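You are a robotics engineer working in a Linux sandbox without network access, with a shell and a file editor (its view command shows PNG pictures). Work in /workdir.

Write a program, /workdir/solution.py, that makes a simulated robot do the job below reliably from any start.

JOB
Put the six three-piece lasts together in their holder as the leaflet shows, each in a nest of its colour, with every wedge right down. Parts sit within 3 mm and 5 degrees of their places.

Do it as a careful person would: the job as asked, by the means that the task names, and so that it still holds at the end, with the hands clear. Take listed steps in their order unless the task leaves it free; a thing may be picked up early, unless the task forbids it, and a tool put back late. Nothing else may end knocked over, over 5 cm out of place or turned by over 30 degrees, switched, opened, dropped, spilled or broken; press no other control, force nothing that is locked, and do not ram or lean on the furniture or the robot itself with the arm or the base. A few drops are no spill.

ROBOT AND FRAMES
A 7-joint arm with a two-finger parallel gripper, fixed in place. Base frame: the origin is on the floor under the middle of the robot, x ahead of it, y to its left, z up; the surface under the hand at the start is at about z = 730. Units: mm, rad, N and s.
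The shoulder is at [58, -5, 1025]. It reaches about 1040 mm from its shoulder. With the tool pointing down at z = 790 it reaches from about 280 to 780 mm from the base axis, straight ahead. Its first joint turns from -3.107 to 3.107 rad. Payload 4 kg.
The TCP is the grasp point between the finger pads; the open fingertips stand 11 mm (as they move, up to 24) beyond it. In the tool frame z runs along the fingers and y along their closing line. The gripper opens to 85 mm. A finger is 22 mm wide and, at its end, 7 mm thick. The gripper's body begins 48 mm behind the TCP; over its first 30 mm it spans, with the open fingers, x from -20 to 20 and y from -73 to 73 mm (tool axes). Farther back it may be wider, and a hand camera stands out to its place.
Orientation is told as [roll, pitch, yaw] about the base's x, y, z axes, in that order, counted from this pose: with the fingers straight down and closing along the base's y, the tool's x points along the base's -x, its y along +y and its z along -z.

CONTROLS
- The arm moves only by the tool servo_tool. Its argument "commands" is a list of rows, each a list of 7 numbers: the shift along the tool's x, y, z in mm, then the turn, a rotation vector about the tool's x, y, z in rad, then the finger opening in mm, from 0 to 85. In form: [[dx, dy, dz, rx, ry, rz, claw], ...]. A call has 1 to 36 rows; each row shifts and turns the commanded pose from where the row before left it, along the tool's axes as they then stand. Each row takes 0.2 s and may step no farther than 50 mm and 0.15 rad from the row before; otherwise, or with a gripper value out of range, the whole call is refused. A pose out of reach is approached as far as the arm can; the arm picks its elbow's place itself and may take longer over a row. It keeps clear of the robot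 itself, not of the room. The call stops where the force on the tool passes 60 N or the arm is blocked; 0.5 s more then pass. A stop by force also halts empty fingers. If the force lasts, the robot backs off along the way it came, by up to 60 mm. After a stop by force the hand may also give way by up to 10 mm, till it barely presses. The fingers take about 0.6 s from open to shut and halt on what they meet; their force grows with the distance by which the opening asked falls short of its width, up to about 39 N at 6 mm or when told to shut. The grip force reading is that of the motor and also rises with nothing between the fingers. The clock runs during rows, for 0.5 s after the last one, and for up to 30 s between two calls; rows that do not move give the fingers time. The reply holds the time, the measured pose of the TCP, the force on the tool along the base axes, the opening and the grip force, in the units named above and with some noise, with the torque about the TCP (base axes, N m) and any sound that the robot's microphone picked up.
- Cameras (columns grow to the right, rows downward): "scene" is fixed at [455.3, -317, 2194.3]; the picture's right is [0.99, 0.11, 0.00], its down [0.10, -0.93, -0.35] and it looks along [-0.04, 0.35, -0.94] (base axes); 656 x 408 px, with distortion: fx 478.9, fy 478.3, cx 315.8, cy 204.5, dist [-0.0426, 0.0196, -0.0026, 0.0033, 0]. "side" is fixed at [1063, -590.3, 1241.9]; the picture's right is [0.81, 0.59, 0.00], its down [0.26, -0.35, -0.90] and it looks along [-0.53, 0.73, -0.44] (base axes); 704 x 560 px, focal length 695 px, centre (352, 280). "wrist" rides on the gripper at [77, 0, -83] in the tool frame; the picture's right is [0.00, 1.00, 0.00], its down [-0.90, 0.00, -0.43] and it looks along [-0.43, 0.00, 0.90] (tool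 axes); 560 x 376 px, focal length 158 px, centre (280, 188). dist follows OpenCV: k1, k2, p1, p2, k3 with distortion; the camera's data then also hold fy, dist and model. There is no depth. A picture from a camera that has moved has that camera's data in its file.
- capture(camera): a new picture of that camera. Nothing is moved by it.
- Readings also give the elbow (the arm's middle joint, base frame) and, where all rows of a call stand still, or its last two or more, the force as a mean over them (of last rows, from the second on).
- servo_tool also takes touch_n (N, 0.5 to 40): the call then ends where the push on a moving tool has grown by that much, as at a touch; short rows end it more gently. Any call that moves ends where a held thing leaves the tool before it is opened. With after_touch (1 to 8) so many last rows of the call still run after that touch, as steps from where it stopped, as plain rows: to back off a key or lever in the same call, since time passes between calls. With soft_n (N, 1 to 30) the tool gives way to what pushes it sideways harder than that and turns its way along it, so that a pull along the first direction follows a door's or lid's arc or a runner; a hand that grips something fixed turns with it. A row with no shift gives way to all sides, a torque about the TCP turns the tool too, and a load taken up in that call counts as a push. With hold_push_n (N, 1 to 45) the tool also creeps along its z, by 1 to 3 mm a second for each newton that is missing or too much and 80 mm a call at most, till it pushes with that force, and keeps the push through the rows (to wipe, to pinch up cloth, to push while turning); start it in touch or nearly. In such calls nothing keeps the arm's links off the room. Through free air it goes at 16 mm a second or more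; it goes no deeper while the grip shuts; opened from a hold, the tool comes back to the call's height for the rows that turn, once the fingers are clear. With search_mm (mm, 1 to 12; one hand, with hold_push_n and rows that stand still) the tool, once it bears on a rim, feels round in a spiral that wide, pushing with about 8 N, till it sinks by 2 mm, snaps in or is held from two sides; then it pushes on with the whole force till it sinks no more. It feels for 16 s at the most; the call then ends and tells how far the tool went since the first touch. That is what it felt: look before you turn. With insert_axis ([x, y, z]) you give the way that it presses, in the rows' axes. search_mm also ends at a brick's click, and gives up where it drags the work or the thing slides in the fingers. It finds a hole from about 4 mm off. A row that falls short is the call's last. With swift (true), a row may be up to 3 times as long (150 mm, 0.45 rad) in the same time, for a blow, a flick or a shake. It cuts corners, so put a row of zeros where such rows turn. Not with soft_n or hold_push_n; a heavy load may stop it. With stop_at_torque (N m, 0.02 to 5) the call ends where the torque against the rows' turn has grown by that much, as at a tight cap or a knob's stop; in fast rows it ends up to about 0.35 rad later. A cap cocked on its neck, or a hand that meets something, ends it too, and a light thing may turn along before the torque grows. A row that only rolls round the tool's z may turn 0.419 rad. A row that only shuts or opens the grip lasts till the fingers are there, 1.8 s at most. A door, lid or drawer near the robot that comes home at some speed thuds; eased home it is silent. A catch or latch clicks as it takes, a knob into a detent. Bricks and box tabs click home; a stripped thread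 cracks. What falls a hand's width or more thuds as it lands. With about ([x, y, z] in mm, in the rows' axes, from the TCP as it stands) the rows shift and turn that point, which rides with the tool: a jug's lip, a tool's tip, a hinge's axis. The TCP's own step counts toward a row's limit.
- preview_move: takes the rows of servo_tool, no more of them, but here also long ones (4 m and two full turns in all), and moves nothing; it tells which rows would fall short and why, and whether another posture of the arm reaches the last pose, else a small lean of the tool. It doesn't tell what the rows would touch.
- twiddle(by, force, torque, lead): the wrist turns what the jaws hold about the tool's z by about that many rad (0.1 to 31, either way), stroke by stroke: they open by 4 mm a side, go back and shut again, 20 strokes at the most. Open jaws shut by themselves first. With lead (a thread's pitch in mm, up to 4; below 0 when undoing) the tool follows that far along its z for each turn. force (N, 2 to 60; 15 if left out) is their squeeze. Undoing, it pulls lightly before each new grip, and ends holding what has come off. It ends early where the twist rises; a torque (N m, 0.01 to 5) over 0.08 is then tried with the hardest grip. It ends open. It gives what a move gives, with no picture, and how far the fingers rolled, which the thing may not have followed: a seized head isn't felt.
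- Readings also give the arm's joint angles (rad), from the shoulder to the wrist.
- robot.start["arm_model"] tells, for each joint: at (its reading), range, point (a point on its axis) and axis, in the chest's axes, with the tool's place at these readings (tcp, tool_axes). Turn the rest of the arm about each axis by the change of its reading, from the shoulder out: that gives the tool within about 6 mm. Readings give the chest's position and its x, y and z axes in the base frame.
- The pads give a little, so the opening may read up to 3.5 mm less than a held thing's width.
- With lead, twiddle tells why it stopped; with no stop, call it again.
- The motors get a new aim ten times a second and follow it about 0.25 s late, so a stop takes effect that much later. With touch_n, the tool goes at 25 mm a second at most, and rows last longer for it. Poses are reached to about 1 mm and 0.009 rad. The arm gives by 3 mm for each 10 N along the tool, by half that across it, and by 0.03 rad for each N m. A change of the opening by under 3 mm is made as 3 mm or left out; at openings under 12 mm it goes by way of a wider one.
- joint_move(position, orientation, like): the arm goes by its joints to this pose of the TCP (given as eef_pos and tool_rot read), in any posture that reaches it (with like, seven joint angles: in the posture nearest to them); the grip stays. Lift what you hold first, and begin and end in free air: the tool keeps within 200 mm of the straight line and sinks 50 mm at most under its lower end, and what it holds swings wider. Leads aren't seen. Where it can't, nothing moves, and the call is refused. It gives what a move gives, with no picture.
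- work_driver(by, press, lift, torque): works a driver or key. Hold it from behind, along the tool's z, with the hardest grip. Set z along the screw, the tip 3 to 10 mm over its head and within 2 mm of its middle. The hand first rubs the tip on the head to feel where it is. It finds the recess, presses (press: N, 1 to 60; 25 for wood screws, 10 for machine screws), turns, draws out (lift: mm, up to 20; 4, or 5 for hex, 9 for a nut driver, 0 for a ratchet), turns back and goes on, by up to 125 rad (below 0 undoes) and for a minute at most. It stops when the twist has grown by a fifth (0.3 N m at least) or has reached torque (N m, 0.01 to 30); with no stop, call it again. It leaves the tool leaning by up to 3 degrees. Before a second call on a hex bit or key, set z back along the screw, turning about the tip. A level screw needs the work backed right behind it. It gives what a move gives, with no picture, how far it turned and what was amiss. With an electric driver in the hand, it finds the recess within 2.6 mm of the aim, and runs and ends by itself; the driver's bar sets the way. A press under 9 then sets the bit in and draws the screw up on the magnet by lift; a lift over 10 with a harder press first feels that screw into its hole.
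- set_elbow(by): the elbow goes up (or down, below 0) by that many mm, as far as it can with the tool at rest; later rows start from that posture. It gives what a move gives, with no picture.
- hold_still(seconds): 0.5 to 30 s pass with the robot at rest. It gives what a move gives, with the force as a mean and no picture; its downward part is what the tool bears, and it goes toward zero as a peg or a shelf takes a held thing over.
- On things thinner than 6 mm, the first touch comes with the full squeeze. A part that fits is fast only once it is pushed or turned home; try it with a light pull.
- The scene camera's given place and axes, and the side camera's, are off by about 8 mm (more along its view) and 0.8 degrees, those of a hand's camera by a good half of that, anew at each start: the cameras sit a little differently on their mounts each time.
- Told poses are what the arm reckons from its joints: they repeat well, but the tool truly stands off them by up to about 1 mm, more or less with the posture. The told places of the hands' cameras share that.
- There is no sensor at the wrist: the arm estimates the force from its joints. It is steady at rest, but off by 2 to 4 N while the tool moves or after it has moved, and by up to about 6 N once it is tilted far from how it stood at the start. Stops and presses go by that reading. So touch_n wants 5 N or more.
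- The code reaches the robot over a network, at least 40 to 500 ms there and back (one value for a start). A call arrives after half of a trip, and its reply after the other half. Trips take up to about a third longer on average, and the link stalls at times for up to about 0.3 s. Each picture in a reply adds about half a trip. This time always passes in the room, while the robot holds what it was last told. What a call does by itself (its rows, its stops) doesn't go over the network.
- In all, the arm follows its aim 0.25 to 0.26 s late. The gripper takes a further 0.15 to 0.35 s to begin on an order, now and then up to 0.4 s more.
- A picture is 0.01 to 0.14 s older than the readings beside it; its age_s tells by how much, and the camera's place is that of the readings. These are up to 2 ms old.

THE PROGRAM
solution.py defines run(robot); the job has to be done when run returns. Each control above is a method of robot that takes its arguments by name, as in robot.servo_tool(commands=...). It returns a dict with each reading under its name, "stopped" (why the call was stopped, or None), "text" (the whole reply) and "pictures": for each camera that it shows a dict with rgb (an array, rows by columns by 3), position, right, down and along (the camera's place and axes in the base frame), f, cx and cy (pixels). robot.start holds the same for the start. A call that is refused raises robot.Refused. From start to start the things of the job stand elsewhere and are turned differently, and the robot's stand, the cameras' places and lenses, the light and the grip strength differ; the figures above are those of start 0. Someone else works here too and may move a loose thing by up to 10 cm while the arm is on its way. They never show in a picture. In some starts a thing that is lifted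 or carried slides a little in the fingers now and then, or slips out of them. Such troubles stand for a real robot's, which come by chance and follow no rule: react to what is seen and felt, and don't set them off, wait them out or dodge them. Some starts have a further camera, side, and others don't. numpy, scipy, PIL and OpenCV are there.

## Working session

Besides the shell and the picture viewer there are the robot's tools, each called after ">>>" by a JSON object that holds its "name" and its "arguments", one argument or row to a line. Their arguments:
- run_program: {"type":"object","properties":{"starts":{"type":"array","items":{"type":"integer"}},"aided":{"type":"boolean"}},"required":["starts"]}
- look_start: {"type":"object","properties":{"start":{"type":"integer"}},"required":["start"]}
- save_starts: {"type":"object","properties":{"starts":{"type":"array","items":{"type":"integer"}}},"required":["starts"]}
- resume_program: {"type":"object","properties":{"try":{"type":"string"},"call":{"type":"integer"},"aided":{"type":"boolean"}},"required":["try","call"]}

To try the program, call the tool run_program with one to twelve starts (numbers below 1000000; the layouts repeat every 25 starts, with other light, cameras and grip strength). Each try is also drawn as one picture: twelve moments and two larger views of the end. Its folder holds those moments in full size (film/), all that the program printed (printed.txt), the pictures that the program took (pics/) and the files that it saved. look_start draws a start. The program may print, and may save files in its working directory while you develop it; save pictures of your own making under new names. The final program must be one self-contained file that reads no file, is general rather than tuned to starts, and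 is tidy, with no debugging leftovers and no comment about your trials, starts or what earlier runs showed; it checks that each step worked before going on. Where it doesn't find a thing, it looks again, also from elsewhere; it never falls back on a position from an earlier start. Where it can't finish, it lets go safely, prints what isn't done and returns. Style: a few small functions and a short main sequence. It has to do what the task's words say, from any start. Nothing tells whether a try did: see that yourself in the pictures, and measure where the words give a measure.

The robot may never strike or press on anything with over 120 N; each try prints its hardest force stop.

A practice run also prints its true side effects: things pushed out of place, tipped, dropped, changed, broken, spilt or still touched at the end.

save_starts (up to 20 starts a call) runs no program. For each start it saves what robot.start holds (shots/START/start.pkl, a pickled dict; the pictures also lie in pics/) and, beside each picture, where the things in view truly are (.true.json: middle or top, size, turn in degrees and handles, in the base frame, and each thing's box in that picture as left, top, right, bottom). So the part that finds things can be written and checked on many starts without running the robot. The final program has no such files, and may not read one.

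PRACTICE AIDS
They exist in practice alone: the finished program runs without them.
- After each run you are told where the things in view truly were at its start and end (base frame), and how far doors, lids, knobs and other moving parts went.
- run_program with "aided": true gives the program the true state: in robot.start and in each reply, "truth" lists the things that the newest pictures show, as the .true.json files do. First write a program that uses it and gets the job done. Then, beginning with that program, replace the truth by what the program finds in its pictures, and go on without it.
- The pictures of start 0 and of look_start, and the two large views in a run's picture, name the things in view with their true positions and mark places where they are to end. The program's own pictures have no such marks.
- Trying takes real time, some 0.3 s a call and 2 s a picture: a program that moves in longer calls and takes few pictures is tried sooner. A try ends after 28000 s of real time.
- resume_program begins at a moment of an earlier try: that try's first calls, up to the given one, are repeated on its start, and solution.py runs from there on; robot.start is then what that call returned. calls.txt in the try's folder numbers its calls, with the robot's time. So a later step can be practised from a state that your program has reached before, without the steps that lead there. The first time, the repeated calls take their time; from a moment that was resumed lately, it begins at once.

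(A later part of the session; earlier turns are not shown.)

```bash
cd /workdir && cat src/30_view.py src/35_find.py
```

```text
# ---------------------------------------------------------------- pictures

TINTS = np.array([(-0.7, 1, -0.3), (0.3, 0.7, -1), (-0.7, -0.3, 1)], "f4")  # of the log colours
BRIGHTNESS = (0, 40, 120, 190, 225, 250)
LEAST_TINT = ((0.36, 0.28, 0.34, 0.35, 0.22, 0.1), (0.6, 0.6, 0.72, 0.68, 0.36, 0.09), (0.22, 0.15, 0.24, 0.24, 0.17, 0.1))


def tints_of(rgb):
    return np.log(rgb + np.float32(10)) @ TINTS.T


def paint_of(rgb):
    """For each colour and pixel, how sure it is (0 to 1) that the pixel shows that paint. Highlights are paler."""
    brightness = rgb.max(-1)
    least = np.stack([np.interp(brightness, BRIGHTNESS, row) for row in LEAST_TINT], -1)
    hue_fits = (rgb + [4, 0, 0])[..., [1, 0, 2]] >= brightness[..., None]
    return np.moveaxis(np.clip(2 * tints_of(rgb) / least - 1.5, 0, 1) * hue_fits, 2, 0).astype("f4", "C")


class View:
    """A picture with the pose of its camera (x right, y down, z ahead)."""

    def __init__(self, picture, mount=np.eye(4)):
        axes = np.stack([picture["right"], picture["down"], picture["along"]], 1)
        self.told = frame(picture["position"], Rotation.from_matrix(axes).as_matrix())
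        self.camera = self.told @ mount
        self.rgb = np.ascontiguousarray(picture["rgb"], "u1")
        self.f, self.middle = picture["f"], np.array([picture["cx"], picture["cy"]]) - 0.5
        self.paint = paint_of(cv2.GaussianBlur(self.rgb.astype("f4"), (0, 0), 0.6))
        self.tool, self.claw = None, None

    def pixels(self, local):
        return local[..., :2] / np.maximum(local[..., 2:], 1) * self.f + self.middle

    def project(self, points):
        return self.pixels(carry(inv(self.camera), points))

    def cover(self, solids, margin=0):
        """A mask of the convex solids, each given by its points."""
        mask = np.zeros(self.rgb.shape[:2], "u1")
        for points in solids:
            local = carry(inv(self.camera), points)
            local = local[local[:, 2] > 8]
            if len(local) > 2:
                cv2.fillConvexPoly(mask, cv2.convexHull(np.round(self.pixels(local)).astype("i4")), 1)
        return cv2.dilate(mask, np.ones((2 * margin + 1,) * 2, "u1")) > 0

    @cached_property
    def hand(self):
        """A mask of the fingers, their links and the palm."""
        pad, finger, knuckle = (corners(*box) for box in hand_boxes(self.claw)[:3])
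        link = np.r_[knuckle, corners((-20, 4, -76), (20, 74, -70))]
        solids = [solid * [1, side, 1] for solid in (pad, finger, link) for side in (1, -1)]
        return self.cover([carry(self.tool, solid) for solid in solids + [corners((-38, -38, -66), (30, 38, -57))]], 2)

    def bodies(self):
        """Like paint, but the bright places that a patch of paint bends round count as its highlights."""
        hulls = np.zeros(self.paint.shape, "u1")
        for paint, hull in zip(self.paint, hulls):
            patches = cv2.morphologyEx((paint > 0.5).astype("u1"), cv2.MORPH_OPEN, np.ones((5, 5), "u1"))
            for patch in cv2.findContours(patches, cv2.RETR_EXTERNAL, cv2.CHAIN_APPROX_SIMPLE)[0]:
                cv2.fillConvexPoly(hull, cv2.convexHull(patch), 1)
        pale = (self.rgb.min(2) > 140) & (self.paint.max(0) < 0.9)
        return np.maximum(self.paint, hulls * pale * np.float32(0.9))

    def slopes(self, local, normals):
        """How far image points move along their normals for each mm that they move in the camera's frame."""
        return np.c_[normals, -(normals * local[:, :2]).sum(1) / local[:, 2]] * self.f / local[:, 2:]


def look_up(image, pixels, outside=0):
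    i, j = np.moveaxis(np.round(pixels).astype(int), -1, 0)
    inside = (i > 2) & (j > 2) & (i < image.shape[1] - 3) & (j < image.shape[0] - 3)
    return np.where(inside, image[j * inside, i * inside], outside)


def profiles(images, pixels, normals, steps):
    """Each image's values across an edge: one row for each pixel, one column for each step."""
    across = pixels[:, None] + normals[:, None] * steps[:, None]
    along = (normals[:, ::-1] * [0.8, -0.8])[:, None]
    places = np.vstack([across - along, across, across + along], dtype="f4")
    samples = (cv2.remap(image, places, None, cv2.INTER_LINEAR, borderMode=cv2.BORDER_REPLICATE) for image in images)
    return [sample.reshape(3, -1, *sample.shape[1:]).mean(0, "f4") for sample in samples]


def find_edges(view, pixels, normals, outline, colour, reach):
    """How far (px) from each pixel an edge is seen within its reach, and how sure that is."""
    rows, reach = np.arange(len(pixels)), np.maximum(reach, 1.5)[:, None]
    span = np.ceil(reach.max()) + 2
    steps = np.arange(-span, span + 0.1, 0.5)
    rgb, paint = profiles((view.rgb, view.paint[colour]), pixels, normals, steps)
    logs, steps = np.log(rgb + 10), steps[4:-4]
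    contrast = norm(logs[:, 2:-6] - logs[:, 6:-2], axis=2)
    contrast = np.clip((contrast - 0.06) / (contrast + 0.2), 0, 1)
    leaves_paint = np.clip(paint[:, :-8] - paint[:, 8:], 0, 1)
    leaves_glare = np.clip(rgb[:, :-8].min(2) - np.maximum(rgb[:, 8:].min(2), 160), 0, 30) / 50
    strength = contrast * np.where(outline[:, None], 0.2 + np.maximum(leaves_paint, leaves_glare), 0.6)
    best = (strength * np.exp(-(steps / reach) ** 2) * (np.abs(steps) <= reach)).argmax(1)
    change = unit((rgb[:, 8:] - rgb[:, :-8])[rows, best])
    slope = np.einsum("ijk,ik->ij", rgb[:, 5:-3] - rgb[:, 3:-5], change)
    peak = np.where(np.abs(steps - steps[best, None]) <= 1, slope, -np.inf).argmax(1)
    mass = np.maximum(slope - 0.3 * slope[rows, peak, None], 0) * (np.abs(steps - steps[peak, None]) <= 1) + 1e-9
    return mass @ steps / mass.sum(1), np.minimum(2 * strength[rows, best], 1)


class Fit:
    """Gathers what the edges of a thing say about its shift and its turn about a point, and about the camera's."""

    def __init__(self, about, reach):
        self.about, self.reach, self.rows, self.misses = about, reach, [], []
        self.found, self.shown = np.zeros(2), np.zeros(2)  # px of creases and of outline

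    def add(self, view, contour, colour, hidden):
        """Adds the contour's points that are not hidden, by themselves or by the hand."""
        clear = ~look_up(view.hand, view.pixels(contour[0]), True)
        local, normals, outline, length = (a[clear & ~hidden] for a in contour)
        if len(local) == 0:
            return
        slopes = view.slopes(local, normals)
        miss, sure = find_edges(view, view.pixels(local), normals, outline, colour, self.reach * norm(slopes, axis=1))
        pull, lever = slopes @ view.camera[:3, :3].T, carry(view.camera, local) - self.about
        off = miss / np.maximum(norm(slopes, axis=1), 1)
        weight = np.sqrt(sure * length / 3 / (1 + (off / (0.3 * self.reach)) ** 2))
        self.rows.append(np.c_[pull, cross(lever, pull), -slopes, -cross(local, slopes)] * weight[:, None])
        self.misses.append(miss * weight)
        self.found += np.bincount(outline, sure * length * np.exp(-off ** 2), 2)
        self.shown += np.bincount(outline, length, 2)

    def step(self, trust, moved):
        """The next step. The rows of trust weigh all that has been moved against the edges."""
        count = len(moved)
        rows = np.vstack([np.diag(np.resize([0.2, 0.2, 0.2, 4, 4, 4], count)), trust] + [r[:, :count] for r in self.rows])
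        return np.linalg.solve(rows.T @ rows, rows.T @ np.concatenate([0 * moved, -trust @ moved] + self.misses))

    @property
    def match(self):
        return self.found @ (0.5, 1) / max(self.shown @ (0.5, 1), 30)


def rim_contour(view, holder, nest):
    """Both edges of a rim where they are seen steeply, in the form of Shape.contour."""
    line, tangents = rim_line(nest)
    local, tangents = carry(inv(view.camera) @ holder, line), tangents @ holder[:3, :3].T @ view.camera[:3, :3]
    keep = (unit(local) @ view.camera[2, :3] < -0.6) & (local[:, 2] > 30)
    local, tangents = np.r_[local[keep], local[keep]], np.r_[tangents[keep], -tangents[keep]]
    aside = unit(cross(tangents, local))
    return local + RIM_RADIUS * aside, unit(aside[:, :2]), np.ones(len(local), bool), np.full(len(local), 3.0)


def fit_holder(views, holder, pieces, reaches, trust):
    """Fits the holder's pose to the rims in pictures. If trust has twelve columns, the cameras are
    moved on their mount as well. Gives the holder, the change of the mount and the match."""
    masks = [view.cover([piece.outer for piece in pieces], 1) for view in views]
    cameras, moved = [view.camera for view in views], np.zeros(trust.shape[1])
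    for reach in reaches:
        fit = Fit(holder[:3, 3], reach)
        for (view, mask), nest in product(zip(views, masks), range(6)):
            contour = rim_contour(view, holder, nest)
            fit.add(view, contour, nest // 2, look_up(mask, view.pixels(contour[0]), True))
        step = fit.step(trust, moved)
        holder, moved = nudge(step[:6], fit.about) @ holder, moved + step
        mount = nudge(np.r_[moved, np.zeros(6)][6:12])
        for view, camera in zip(views, cameras):
            view.camera = camera @ mount
    return holder, mount, fit.match


# ---------------------------------------------------------------- finding the pieces

def entry(rays, planes):
    """How many of its lengths each ray from the origin runs till it enters a convex solid."""
    slopes = rays @ planes[:, :3].T + 1e-12
    crossings = -planes[:, 3] / slopes
    near, far = np.where(slopes < 0, crossings, 0).max(1), np.where(slopes > 0, crossings, np.inf).min(1)
    return np.where(near < far, near, np.inf)


def contour_among(view, piece, holder, others):
    """A piece's contour, and which of its points are hidden by other pieces or run along a rim of its colour.
    Where the same paint lies beyond the outline, that counts as a crease."""
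    local, normals, outline, length = piece.shape.contour(inv(view.camera) @ piece.pose, view.f)
    rays, aside = local / local[:, 2:], np.c_[normals, 0 * length] * 2.5 / view.f
    seat = inv(holder) @ view.camera
    toward = (rays + aside) @ seat[:3, :3].T
    on_plate = seat[:3, 3] + toward * (RIM_Z - seat[2, 3]) / np.minimum(toward[:, 2:], -0.01)
    hidden = outline & (rim_points(piece.shape.colour).query(on_plate)[0] < 5.5)
    middles = np.array([other.middle for other in [piece] + others]) - view.camera[:3, 3]
    for other, apart in zip(others, norm(cross(middles[1:], unit(middles[0])), axis=1)):
        if apart < 110:
            planes = other.shape.planes @ inv(other.pose) @ view.camera
            inner, outer = entry(rays - aside, planes), entry(rays + aside, planes)
            hidden |= np.minimum(inner, outer) < local[:, 2] + 3
            outline &= np.isinf(outer) | (other.shape.colour != piece.shape.colour)
    return (local, normals, outline, length), hidden


def good_views(views, spot, count=6):
    near = [view for view in views if norm(spot - view.camera[:3, 3]) < 330
            and carry(inv(view.camera), spot)[2] > 50 and not look_up(view.hand, view.project(spot), True)]
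    return sorted(near, key=lambda view: norm(spot - view.camera[:3, 3]))[:count]


def refine(piece, views, holder, others, reaches, trust=np.zeros((0, 6))):
    """The piece, moved to where its edges meet those in the pictures. The rows of trust weigh
    shifts and turns (about its middle) away from where it was thought to be."""
    piece, moved = Piece(piece.shape, piece.pose), np.zeros(6)
    others = [other for other in others if norm(other.middle - piece.middle) < 220]
    for reach in reaches:
        fit = Fit(piece.middle, reach)
        for view in views:
            contour, hidden = contour_among(view, piece, holder, others)
            fit.add(view, contour, piece.shape.colour, hidden)
        step = fit.step(trust, moved)
        piece.pose, piece.match, moved = nudge(step, fit.about) @ piece.pose, fit.match, moved + step
    return piece


CELL, GRID_LOW, GRID_CELLS = 4.0, np.array([-680.0, -380.0, -46.0]), (340, 150, 42)


def carve(views, holder, known, glare):
    """For each colour and cell over the bench, how well the pictures agree that there is such paint,
    other than that of the known pieces. Pixels brighter than the glare hardly speak against it."""
    cells = np.moveaxis(np.indices(GRID_CELLS, "f4"), 0, -1) * CELL + GRID_LOW.astype("f4")
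    room = (cells[..., 2] > floor_z(cells[:, :, :1]) + 2) & (cells[..., 2] < 80) & (np.abs(cells[..., 1] + 75) < 225)
    room &= np.abs(cells[..., 0]) < 600
    points = carry(holder, cells[room]).astype("f4")
    ayes, votes = np.zeros((2, len(points), 3), "f4")
    for view in views:
        near = np.flatnonzero(norm(points - view.camera[:3, 3].astype("f4"), axis=1) < 330)
        pixels = view.project(points[near])
        clear = ~look_up(view.hand | view.cover([piece.outer for piece in known], 1), pixels, True)
        i, j = np.round(pixels[clear]).astype(int).T
        paint = view.bodies()[:, j, i].T
        bare = np.maximum(1 - paint.sum(1), 0) * np.where(view.rgb[j, i].max(1) > glare, 0.05, 1)
        ayes[near[clear]] += paint
        votes[near[clear]] += paint + bare[:, None]  # other paint may merely stand in front
    solid = np.zeros((3, *GRID_CELLS), "f4")
    solid[:, room] = (np.clip((ayes / np.maximum(votes, 2.6 if glare > 255 else 1.8) - 0.6) / 0.3, 0, 1)).T
    return solid


def cell_of(points):
    return np.round((points - GRID_LOW) / CELL).astype(int)


def wipe(solid, outer):
    """Takes a convex body, given by its points in the holder's frame, out of the carved cells."""
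    low, high = np.maximum(cell_of(outer.min(0)) - 3, 0), np.minimum(cell_of(outer.max(0)) + 4, GRID_CELLS)
    cells = np.indices(np.maximum(high - low, 0)).reshape(3, -1).T + low
    planes = ConvexHull(outer).equations
    solid[tuple(cells[((cells * CELL + GRID_LOW) @ planes[:, :3].T + planes[:, 3]).max(1) < 7].T)] = 0


@cache
def postures(shape):
    """Sets of axes for a shape: standing, lying on each side that it can lie on, and leaning anyhow."""
    yaws = turn("z", np.arange(0, 360, 10)[:, None])
    tilts = [(tilt, spin) for tilt in range(20, 181, 20)
             for spin in np.linspace(0, 360, 1 + int(17 * np.sin(np.radians(tilt))), endpoint=False)]
    return ([yaws], [yaws @ shape.resting(down)[:3, :3] for down in shape.sides],
            [turn("ZXZ", [(yaw, *tilt) for tilt in tilts for yaw in range(0, 360, 20)])])


def rough_poses(solid, spot, shape, all_axes, count):
    """The poses (holder's frame) near a spot at which the shape fills the carved cells best."""
    every = len(shape.skin) // 160
    skin, normals = shape.skin[::every] - shape.middle, shape.skin_normals[::every]
    probes, weights = np.r_[skin - 2 * normals, skin + 6 * normals], np.repeat([1, -1], len(skin)) / len(skin)
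    shifts = np.array(list(product(range(-16, 17, 4), range(-16, 17, 4), [0]))) + np.r_[spot[:2], 0]
    shifts[:, 2] = floor_z(shifts)
    strides = np.array([GRID_CELLS[1] * GRID_CELLS[2], GRID_CELLS[2], 1])
    bases, rated = cell_of(shifts) @ strides, []
    for axes in all_axes:
        lift = -UP * ((shape.outer - shape.middle) @ axes[2]).min()
        offsets = np.round((probes @ axes.T + lift) / CELL).astype(int) @ strides
        scores = solid.take(bases[:, None] + offsets, mode="clip") @ weights
        rated.append((scores.max(), frame(shifts[scores.argmax()] + lift - axes @ shape.middle, axes)))
    chosen = []
    for score, pose in sorted(rated, key=lambda pair: -pair[0]):
        if len(chosen) < count and all(np.trace(pose[:3, :3].T @ other[:3, :3]) < 2.55 for _, other in chosen):
            chosen.append((score, pose))
    return chosen


def identify(solid, spot, colour, views, holder, others):
    """The piece that best explains the paint at a spot, without sinking into what it lies on."""
    def fitted(guess, views, reaches):
        piece = refine(guess, views, holder, others, reaches)
        outer = carry(inv(holder), piece.outer)
        piece.match -= 0.04 * max(0, (floor_z(outer, -5) - outer[:, 2]).max() - 3)
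        return piece

    views, tried = good_views(views, carry(holder, spot)), []
    for stage, (each, most) in enumerate(((2, 8), (2, 24), (8, 20))):
        guesses = [(score, Piece(shape, holder @ pose)) for shape in (shape_of(name, colour) for name in NAMES)
                   for axes in postures(shape)[stage] for score, pose in rough_poses(solid, spot, shape, axes, each)]
        guesses.sort(key=lambda pair: -pair[0])
        fits = [fitted(guess, views[:4], (10, 8, 7, 5, 4, 3)) for _, guess in guesses[:most]]
        tried += [fitted(fit, views, (5, 4, 3, 2, 1.5, 1.5)) for fit in sorted(fits, key=lambda fit: -fit.match)[:most // 4 + 1]]
        best = max(tried, key=lambda piece: piece.match)
        if best.match > 0.65:
            break
    return best


def find_pieces(views, holder, known):
    """The pieces that the pictures show besides the known ones. Missing ones are then sought in fainter traces."""
    found = []
    for glare, least_density, least_match in ((np.inf, 0.33, 0.45), (180, 0.15, 0.5)):
        missing = {shape.colour for shape in FULL_SET - Counter(piece.shape for piece in known + found)}
        for colour, solid in enumerate(carve(views, holder, known + found, glare)):
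            for _ in range(10 if glare > 255 else 4 * (colour in missing)):
                density = ndimage.gaussian_filter(solid, 3, truncate=2.5)
                if density.max() < least_density:
                    break
                spot = np.array(np.unravel_index(density.argmax(), GRID_CELLS)) * CELL + GRID_LOW
                piece = identify(solid, spot, colour, views, holder, known + found)
                wipe(solid, spot + corners([-9] * 3, [9] * 3))
                if piece.match > least_match:
                    found.append(piece)
                    wipe(solid, carry(inv(holder), piece.outer))
    return found
```

```bash
cd /workdir && cat src/40_arm.py src/50_grasp.py
```

```text
# ---------------------------------------------------------------- the arm

DOWN = np.diag([-1.0, 1.0, -1.0])
SHOULDER, UPPER_ARM, FOREARM, HAND = np.array([60.0, 0.0, 1025.0]), 421.0, 314.0, 310.0
STRETCH, OPEN = 722.0, 85.0
CAMERA = frame((77, 0, -83), turn("YZ", [-25.5, 90]))  # in the tool's frame
HOME = frame((450, 0, 1050), turn("z", 180) @ DOWN)
CLEAR_Z = HOLDER_Z + 88  # nothing on the bench stands higher


def fingertip(claw):
    """How far the fingertips stand beyond the TCP."""
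    return 11 + 53 * (np.sqrt(1 - ((claw / 2 - 4.9) / 57.15) ** 2) - 0.753)


def hand_boxes(claw):
    """Low and high corners in the tool's frame: pads, fingers, knuckles, linkage, palm, body and cameras."""
    tip, half = fingertip(claw), claw / 2
    finger = np.array([[(-11, half, tip - 25), (11, half + 8, tip)], [(-11, half, tip - 40), (11, half + 14, tip - 25)],
                       [(-20, half, -70), (20, half + 30, tip - 40)]])
    other = np.sort(finger * [1, -1, 1], 1)
    return np.r_[finger, other, [[(-20, -half, -70), (20, half, -48)], [(-20, -74, -100), (20, 74, min(-48, tip - 68))],
                                 [(-55, -38, -125), (98, 38, -85)], [(-40, -46, -172), (78, 46, -125)],
                                 [(-46, -46, -350), (46, 46, -172)]]]


@cache
def hand_corners(claw):
    return np.vstack([corners(*box) for box in hand_boxes(claw)])


def wrist(tool):
    return tool[..., :3, 3] - HAND * tool[..., :3, 2] - SHOULDER


def posture(tool):
    """The joint angles at which the arm holds the tool so, with its elbow up."""
    x, y, z = wrist(tool)
    q1 = np.arctan2(y, x)
    q4 = np.arccos(np.clip((x * x + y * y + z * z - UPPER_ARM ** 2 - FOREARM ** 2) / (2 * UPPER_ARM * FOREARM), -1, 1))
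    q2 = np.arctan2(np.hypot(x, y), z) - np.arctan2(FOREARM * np.sin(q4), UPPER_ARM + FOREARM * np.cos(q4))
    rest = Rotation.from_euler("ZY", [q1, q2 + q4]).as_matrix().T @ tool[:3, :3]
    q5, q6 = -np.arctan2(rest[1, 2], rest[0, 2]), np.arccos(np.clip(rest[2, 2], -1, 1))
    return np.array([q1, q2, 0, q4, q5, q6, np.arctan2(rest[2, 1], rest[2, 0])])


def reachable(tool):
    if not 290 < norm(wrist(tool)) < STRETCH or norm(wrist(tool)[:2]) < 190:
        return False
    q = posture(tool)
    return abs(q[4]) < 1.7 and 0.35 < q[5] < 1.9 and abs(q[6]) < 2.85


def within_reach(tool):
    """The tool, moved toward or away from the arm's axis if its wrist would be too far or too near."""
    out, height = wrist(tool) * [1, 1, 0], wrist(tool)[2]
    near, far = (np.sqrt(max(r * r - height * height, 190 ** 2)) for r in (290, STRETCH + 3))
    return frame(unit(out) * np.clip(norm(out), near, far) - out) @ tool


def upright(tool):
    return nudge(np.r_[0, 0, 0, swing(tool[:3, 2], -UP)], tool[:3, 3]) @ tool


def glide(start, goal, count, extra_turn=0.0):
    """Poses on the straight way to a goal; the tool leans and rolls about its axis evenly."""
    step = np.r_[goal[:3, 3] - start[:3, 3], swing(start[:3, 2], goal[:3, 2])]
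    roll = bearing((inv(nudge(step) @ start) @ goal)[:, 0]) + extra_turn
    return [nudge(share * step, start[:3, 3]) @ start @ frame(axes=turn("z", share * roll))
            for share in np.arange(1, count + 1) / count]


def line(start, goal, step, extra_turn=0.0):
    angle = degrees_between(start, goal)
    count = max(norm(goal[:3, 3] - start[:3, 3]) / step, angle / 7, (abs(extra_turn) - angle) / 6.5, 1)
    return glide(start, goal, int(np.ceil(count)), extra_turn)


def viewpoint(target, distance, roll=0.0, side=0.0):
    """A tool pose in reach from which the hand camera sees the target well clear of the fingers."""
    for lean in (0, -10, 10, -20, 20, 30, -30, 40, 50, 60, 70):
        axes = turn("ZYX", [bearing(target - SHOULDER), -lean, side]) @ turn("z", 180 + roll) @ DOWN
        tool = frame(target - axes @ [70, 0, distance - 83], axes)
        tool = raised(tool, max(0, CLEAR_Z - lowest(tool, OPEN)))
        if reachable(tool):
            return tool
    return None


def lowest(tool, claw, load=np.zeros((0, 3))):
    return carry(tool, np.r_[hand_corners(round(claw)), load])[:, 2].min()


class Arm:
    """Moves the robot, and keeps track of the pose that it was last told to take."""

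    def __init__(self, robot):
        self.robot, self.claw, self.mount = robot, OPEN, np.eye(4)
        self.aim = View(robot.start["pictures"]["wrist"]).told @ inv(CAMERA)
        self.bias = self.aim[:3, 3] - robot.start["eef_pos"]  # of the readings, against the camera's places
        self.read(robot.start)

    def read(self, reply):
        self.tool = frame(reply["eef_pos"] + self.bias, Rotation.from_euler("xyz", reply["tool_rot"]).as_matrix() @ DOWN)
        self.joints, self.width = np.array(reply["joint angles"]), reply["gripper_width"]
        self.force, self.stopped = np.array(reply["force"]), reply["stopped"]

    def look(self):
        view = View(self.robot.capture(camera="wrist")["pictures"]["wrist"], self.mount)
        view.tool, view.claw = view.told @ inv(CAMERA), self.width
        self.bias, self.tool = self.bias + (view.tool - self.tool)[:3, 3] / 8, view.tool
        return view

    def follow(self, poses, **options):
        """Runs through the poses; tells whether it came to the end without a stop."""
        poses = [pose for start, goal in zip([self.aim] + poses, poses) for pose in line(start, goal, 48)]
        for first in range(0, len(poses), 36):
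            rows, aim = [], self.aim
            for pose in poses[first:first + 36]:
                step, aim = inv(aim) @ pose, pose
                rows.append([*step[:3, 3], *Rotation.from_matrix(step[:3, :3]).as_rotvec(), self.claw])
            reply = self.robot.servo_tool(commands=np.array(rows).tolist(), **options)
            if "left the tool" in str(reply["stopped"]):  # the fingers need a moment to shut on nothing
                reply = {**self.robot.hold_still(seconds=1.5), "stopped": reply["stopped"]}
            self.read(reply)
            gap, load = norm((self.tool - aim)[:3, 3]), norm(self.force)
            if self.stopped or gap > 4 + 1.5 * load or degrees_between(self.tool, aim) > 2 + load / 4:
                NOTE("stop", self.stopped, (self.tool - aim)[:3, 3], degrees_between(self.tool, aim), self.force, self.joints) if not options or not self.stopped else 0
                self.aim = self.tool
                return False
            self.aim = glide(aim, self.tool, 4)[0] if gap < 2.5 or load < 3 else aim
        return True

    def move(self, goal, step=40.0, **options):
        return self.follow(line(self.aim, goal, step), **options)

    def grip(self, claw):
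        self.claw = float(np.clip(claw, 0, OPEN))
        self.follow([self.aim])

    def way_to(self, goal, load, extra_turn=0.0):
        """Poses that lead up, over everything on the bench, and down to the goal. The tool makes
        wide turns upright, so that it never comes into line with the forearm."""
        def clear(pose):
            return raised(pose, max(0, CLEAR_Z - lowest(pose, self.width, load)))

        top, above = clear(self.aim), clear(goal)
        way = line(top, above, 36)
        if extra_turn or degrees_between(top, above) > 35 or (len(way) > 2 and min(posture(pose)[5] for pose in way) < 0.5):
            first, last = (within_reach(clear(upright(pose))) for pose in (top, above))
            way = line(top, first, 36) + line(first, last, 36, extra_turn) + line(last, above, 36)
        way = [within_reach(clear(pose)) for pose in way]
        if top[2, 3] > self.aim[2, 3] + 1:
            way = line(self.aim, top, 40) + [top] + way
        if above[2, 3] > goal[2, 3] + 1:
            way += [above] + line(above, goal, 25)
        rolls = np.unwrap([self.joints[6]] + [posture(pose)[6] for pose in way])
        turns = round((rolls[-1] - posture(goal)[6]) / (2 * np.pi))  # the last joint cannot go all round
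        return self.way_to(goal, load, 360.0 * turns) if turns and not extra_turn else way + [goal]

    def unwind(self):
        """Takes the plain posture, elbow up and high over the bench, if there is a way."""
        home = frame(axes=turn("z", bearing(self.aim[:, 3]))) @ HOME
        NOTE("unwind", self.joints)
        self.follow([raised(self.aim, np.clip(1000 - self.aim[2, 3], 0, 100)), frame(home[:3, 3], self.aim[:3, :3])])
        with suppress(self.robot.Refused):
            angles = Rotation.from_matrix(home[:3, :3] @ DOWN).as_euler("xyz")
            self.read(self.robot.joint_move(position=home[:3, 3].tolist(), orientation=angles.tolist(), like=posture(home).tolist()))
            self.aim = self.tool

    def travel(self, goal, load=np.zeros((0, 3))):
        """Tells whether the goal was reached. If the arm is or gets wound up, it starts afresh."""
        if abs(self.joints[2]) > 0.9 and self.joints[1] > 0.3:
            self.read(self.robot.set_elbow(by=150))
            NOTE("elbow", self.joints)
        if abs(self.joints[2]) < 1.2 and self.joints[5] > 0:
            arrived = self.follow(self.way_to(goal, load))
            if arrived or self.stopped:
                return arrived
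        self.unwind()
        return self.follow(self.way_to(goal, load))



# ---------------------------------------------------------------- planning grasps

@dataclass
class Grasp:
    tool: np.ndarray  # in the piece's frame
    width: float
    opening: float
    cost: float


def twistiness(points, between):
    """How steeply the width of the points between two pads falls off if they turn a little, as a tangent."""
    def width(shear):
        across = points @ np.array([shear[0], 1, shear[1]], "f4")
        return np.where(between, across, -99).max(-1) - np.where(between, across, 99).min(-1)

    least = np.min([width(shear) for shear in product((-0.07, 0.07), repeat=2)], 0)
    return 10 * (1 - least / np.maximum(width((0, 0)), 1))


def pad_contacts(skin, between):
    """For each place of the pads: how far out, and where, they meet the skin from either side."""
    for side in (1, -1):
        heights = np.where(between, side * skin[:, 1], -99)
        top = heights.max(1)
        patch = np.exp((heights - top[:, None]) * 2)
        yield top, patch @ skin[:, ::2] / patch.sum(1, keepdims=True)


def grasps_along(shape, axes, centre, by_knob):
    """The sound grasps near a point of the piece with the tool's axes given, the best first."""
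    skin, weight = ((shape.skin - centre) @ axes).astype("f4"), (shape.middle - centre) @ axes
    x, tip = np.array(list(product([0], (5, 6, 7)) if by_knob else product(range(-12, 13, 4), range(2, 22, 2))), "f4").T
    inset = np.minimum(11 - np.abs(skin[:, 0] - x[:, None]), 18 - np.abs(skin[:, 2] - tip[:, None] + 18))
    (right, on_right), (left, on_left) = pad_contacts(skin, inset > 0)
    width, contact, twist = right + left, (on_right + on_left) / 2, twistiness(skin, inset > 0)
    slope = (width - sum(top for top, _ in pad_contacts(skin, inset > 3))) / 6
    cost = 30 * slope + 20 * np.maximum(twist + 0.05, 0) + 0.25 * norm((contact - np.c_[x, tip - 12]) * [1, 0.5], axis=1)
    cost += 0 if by_knob else 0.15 * norm(contact - weight[::2], axis=1)
    for k in np.argsort(cost):
        middle = (right[k] - left[k]) / 2
        opening = 34.0 if by_knob else min(2 * np.abs(skin[:, 1] - middle).max() + 14, OPEN)
        place = np.array([x[k], middle, tip[k] - fingertip(np.clip(width[k], 0, OPEN))])
        if cost[k] < 16 and twist[k] < 0.16 and 12 < width[k] < (17 if by_knob else opening - 7):
            if not touches(skin - place, width[k] + 1, 0)[2:].any():
                yield Grasp(frame(centre + axes @ place, axes), float(width[k]), float(opening), float(cost[k]))


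def touches(points, claw, margin):
    """Which of the hand's boxes hold any of the points (tool's frame)."""
    boxes = hand_boxes(claw)
    points = points[(np.abs(points[:, 0] - 22) < 82) & (np.abs(points[:, 1]) < 80) & (points[:, 2] < 30)]
    return ((points > boxes[:, :1] - margin) & (points < boxes[:, 1:] + margin)).all(2).any(1)


@cache
def grasp_axes(azimuth, slant, pitch):
    """The tool's axes when it closes at an azimuth from the piece's x, at a slant to its sole,
    and leans by a pitch from its top."""
    return turn("ZXY", [azimuth - 90, slant, pitch]) @ DOWN


@cache
def grasps_of(shape, key, by_knob):
    centre = UP * (shape.points[:, 2].max() - 5) if by_knob else shape.middle
    return list(grasps_along(shape, grasp_axes(*key), centre, by_knob))


@cache
def all_round(shape):
    """The azimuths, slants and pitches, from any side, at which the fingers would not twist the piece."""
    closings = [(azimuth, slant) for slant in range(-90, 91, 10)
                for azimuth in range(0, 360, 10 if abs(slant) < 45 else 30 if abs(slant) < 85 else 360)]
    return [(*closing, pitch) for closing in closings if twistiness(shape.outer @ grasp_axes(*closing, 0), True) < 0.12
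            for pitch in range(-180, 180, 10)]


def backed_off(tool, height):
    """The tool, drawn upward along its pads."""
    return frame(unit(UP - tool[:3, 1] * tool[2, 1]) * height) @ tool


def lean_of(tool):
    return np.degrees(np.arccos(np.clip(-tool[2, 2], -1, 1)))


def level(tool):
    """Whether the tool leans no more than it may, with its pads nearly upright."""
    return lean_of(tool) < 67 and abs(tool[2, 1]) < 0.4


def handy(tool):
    return level(tool) and norm(wrist(tool)) < STRETCH + 40


def standing(pose):
    return pose[2, 2] > 0.8


def awkwardness(tool):
    q = np.abs(posture(tool))
    return lean_of(tool) / 10 + 2 * q[4] + 3 * max(q[6] - 2.2, 0) + 20 * abs(tool[2, 1])


class Planner:
    """Finds grasps by which a piece can be taken from among the others and set down where it is wanted."""

    def __init__(self, holder, piece, others, failures=0):
        self.holder, self.piece, self.shape = holder, piece, piece.shape
        self.whim = partial(np.random.default_rng(failures).uniform, 0, 3 * min(failures, 3))  # varies what has failed
        if piece.shape.kind == "wedge" and piece.pose[:2, 1] @ piece.middle[:2] < 0:
            piece.pose = piece.pose @ ABOUT_FACE
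        self.points = np.vstack([carry(other.pose, np.r_[other.shape.skin[::3], other.shape.outer]) for other in others]
                                + [np.zeros((1, 3))])
        self.others = cKDTree(self.points)

    def above_floor(self, tool, grasp):
        hand = carry(inv(self.holder) @ tool, np.r_[hand_corners(round(grasp.width)), hand_corners(round(grasp.opening))])
        floor = floor_z(hand, 6)
        before_leaflet = hand[:, 1] < 150 + 0.45 * np.maximum(hand[:, 2] - 26, 0)
        return (before_leaflet & (hand[:, 2] > np.where(floor == 0, 7, floor + 3))).all()

    def can_use(self, pose, grasp):
        tool = pose @ grasp.tool
        if not (self.above_floor(tool, grasp) and reachable(tool)):
            return False
        if abs(posture(tool)[6] - posture(within_reach(upright(tool)))[6]) > np.pi:
            return False
        if norm(wrist(raised(tool, CLEAR_Z - carry(pose, self.shape.outer)[:, 2].min()))) > STRETCH + 3:
            return False
        near = self.points[self.others.query_ball_point(tool[:3, 3], 330)]
        return not any(touches(carry(inv(backed_off(tool, height)), near), grasp.opening, 2.5).any() for height in (0, 20, 45))

    def options(self, poses, keys, by_knob=False):
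        """The grasps that work with the piece at each of the poses, with their costs, the best first."""
        ways, used = [], set()
        for key in keys:
            tools = [pose @ frame(self.shape.middle, grasp_axes(*key)) for pose in poses]
            if all(map(handy, tools)):
                cost = abs((key[0] + 45) % 90 - 45) / 15 + sum(map(awkwardness, tools)) + self.whim()
                grasps = (grasp for grasp in grasps_of(self.shape, key, by_knob)
                          if all(self.above_floor(pose @ grasp.tool, grasp) for pose in poses))
                ways += [(cost + grasp.cost + grasp.cost ** 2 / 12, key, grasp) for grasp in islice(grasps, 0, 9, 1 if by_knob else 4)]
        for cost, key, grasp in sorted(ways, key=lambda way: way[0]):
            if key not in used and all(self.can_use(pose, grasp) for pose in poses):
                used.add(key)
                yield cost, grasp

    def into_nest(self, pose, nest):
        """The cost and the grasp for setting the piece into its nest: across its width, the camera over the toe."""
        wedge = self.shape.kind == "wedge"
        keys = product(range(-30, 31, 15) if wedge else [0], [0], range(-20, 41, 5))
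        return next(self.options([pose, nest_pose(self.holder, nest)], keys, wedge), None)

    def takes(self, pose):
        if standing(pose):
            return list(islice(self.options([pose], product(range(0, 360, 10), [0], range(-65, 66, 5)), self.shape.kind == "wedge"), 60))
        return list(self.options([pose], all_round(self.shape)))

    def free_spots(self, away):
        """Places on level ground with the most room around them, near the arm and that far from the piece."""
        local = np.array(list(product(range(-480, 481, 20), range(-220, 61, 20), [0])), float)
        local[:, 2] = floor_z(local)
        spots = carry(self.holder, local[(floor_z(local, 50) == floor_z(local, -50)) & (local[:, 2] < -10)])
        room = self.others.query(spots + UP * 25)[0] * (norm(spots - self.piece.middle, axis=1) > away)
        merit = np.minimum(room, 95) - np.maximum(np.abs(norm(spots[:, :2], axis=1) - 570) - 80, 0) / 3
        chosen = []
        for k in np.argsort(-merit):
            if room[k] > 52 and len(chosen) < 5 and all(norm(spots[k] - other) > 60 for other in chosen):
                chosen.append(spots[k])
        return chosen

    def releases(self, takes, rest, loosely):
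        """The best poses over the origin in which to let go of the piece so that it comes to rest as wanted.
        Let go loosely, it may be tipped a little, or be a little above the ground, to leave room for the hand."""
        middle, ways = carry(rest, self.shape.middle), []
        for (cost, grasp), tilt in product(takes, np.radians((0, 10, 20, 30, 40) if loosely else (0,))):
            axis = unit(swing((rest @ grasp.tool)[:3, 2], -UP))
            pose = nudge(np.r_[0, 0, 0, axis * tilt], middle) @ rest
            pose = raised(pose, -carry(pose, self.shape.outer)[:, 2].min())
            tool = pose @ grasp.tool
            gap = loosely * max(0, 5 - min(lowest(tool, grasp.width), lowest(tool, grasp.opening)))
            footing = carry(inv(rest), cross(axis, UP) * (1.5 * middle[2] * np.tan(tilt) + gap))
            if level(tool) and gap < 14 and (self.shape.planes @ np.r_[footing, 1]).max() < (1 if tilt or gap else np.inf):
                ways.append((cost + 13 * tilt + gap / 2 + lean_of(tool) / 10, grasp, raised(pose, gap)))
        return sorted(ways, key=lambda way: way[0])[:60]

    def placings(self, takes, down, away, loosely):
        """Ways to leave the piece on a free spot with a side down: grasp, pose of release and pose of rest."""
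        ways, used, rest = [], set(), self.shape.resting(np.array(down))
        releases = self.releases(takes, rest, loosely)
        for key in product(map(tuple, self.free_spots(away)), range(-180, 180, 30)):
            spot, yaw = key
            place, room = frame(spot, turn("z", bearing(spot) - 90 + yaw)), self.others.query(spot + UP * 25)[0]
            extra = abs(yaw) / 50 * standing(rest) + loosely * max(110 - room, 0) / 5 + self.whim()
            ways += [(cost + extra + awkwardness(tool), key, grasp, place @ pose, place @ rest)
                     for cost, grasp, pose in releases if handy(tool := place @ pose @ grasp.tool)]
        for _, key, grasp, pose, at_rest in sorted(ways, key=lambda way: way[0]):
            if key not in used and self.can_use(pose, grasp):
                used.add(key)
                yield grasp, pose, at_rest

    def onto_feet(self, pose, nest, away):
        ways = self.placings(self.takes(pose), -UP, away, not standing(pose))
        return next((way[:2] for way in ways if nest is None or self.into_nest(way[2], nest)), None)

    def via_free_spot(self, nest):
        """A grasp, and a pose on a free spot from which the piece can go on to a nest; with no nest, one out of the
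        way. A piece that cannot be stood up from where it lies is first laid on its cut face, or in a better place."""
        pose, away = self.piece.pose, 120 if nest is None else 0
        way = self.onto_feet(pose, nest, away)
        if way or standing(pose):
            return way
        takes = self.takes(pose)
        sides = {"toe": [(0, -1, TAPER)], "heel": [(0, 1, TAPER)], "wedge": [(0, 1, -TAPER), (0, -1, -TAPER)]}[self.shape.kind]
        ways = (way for down in sides + [-pose[2, :3]] for way in islice(self.placings(takes, down, away, True), 12))
        return next((way[:2] for way in ways if nest is None or self.onto_feet(way[2], nest, 0)), None)
```

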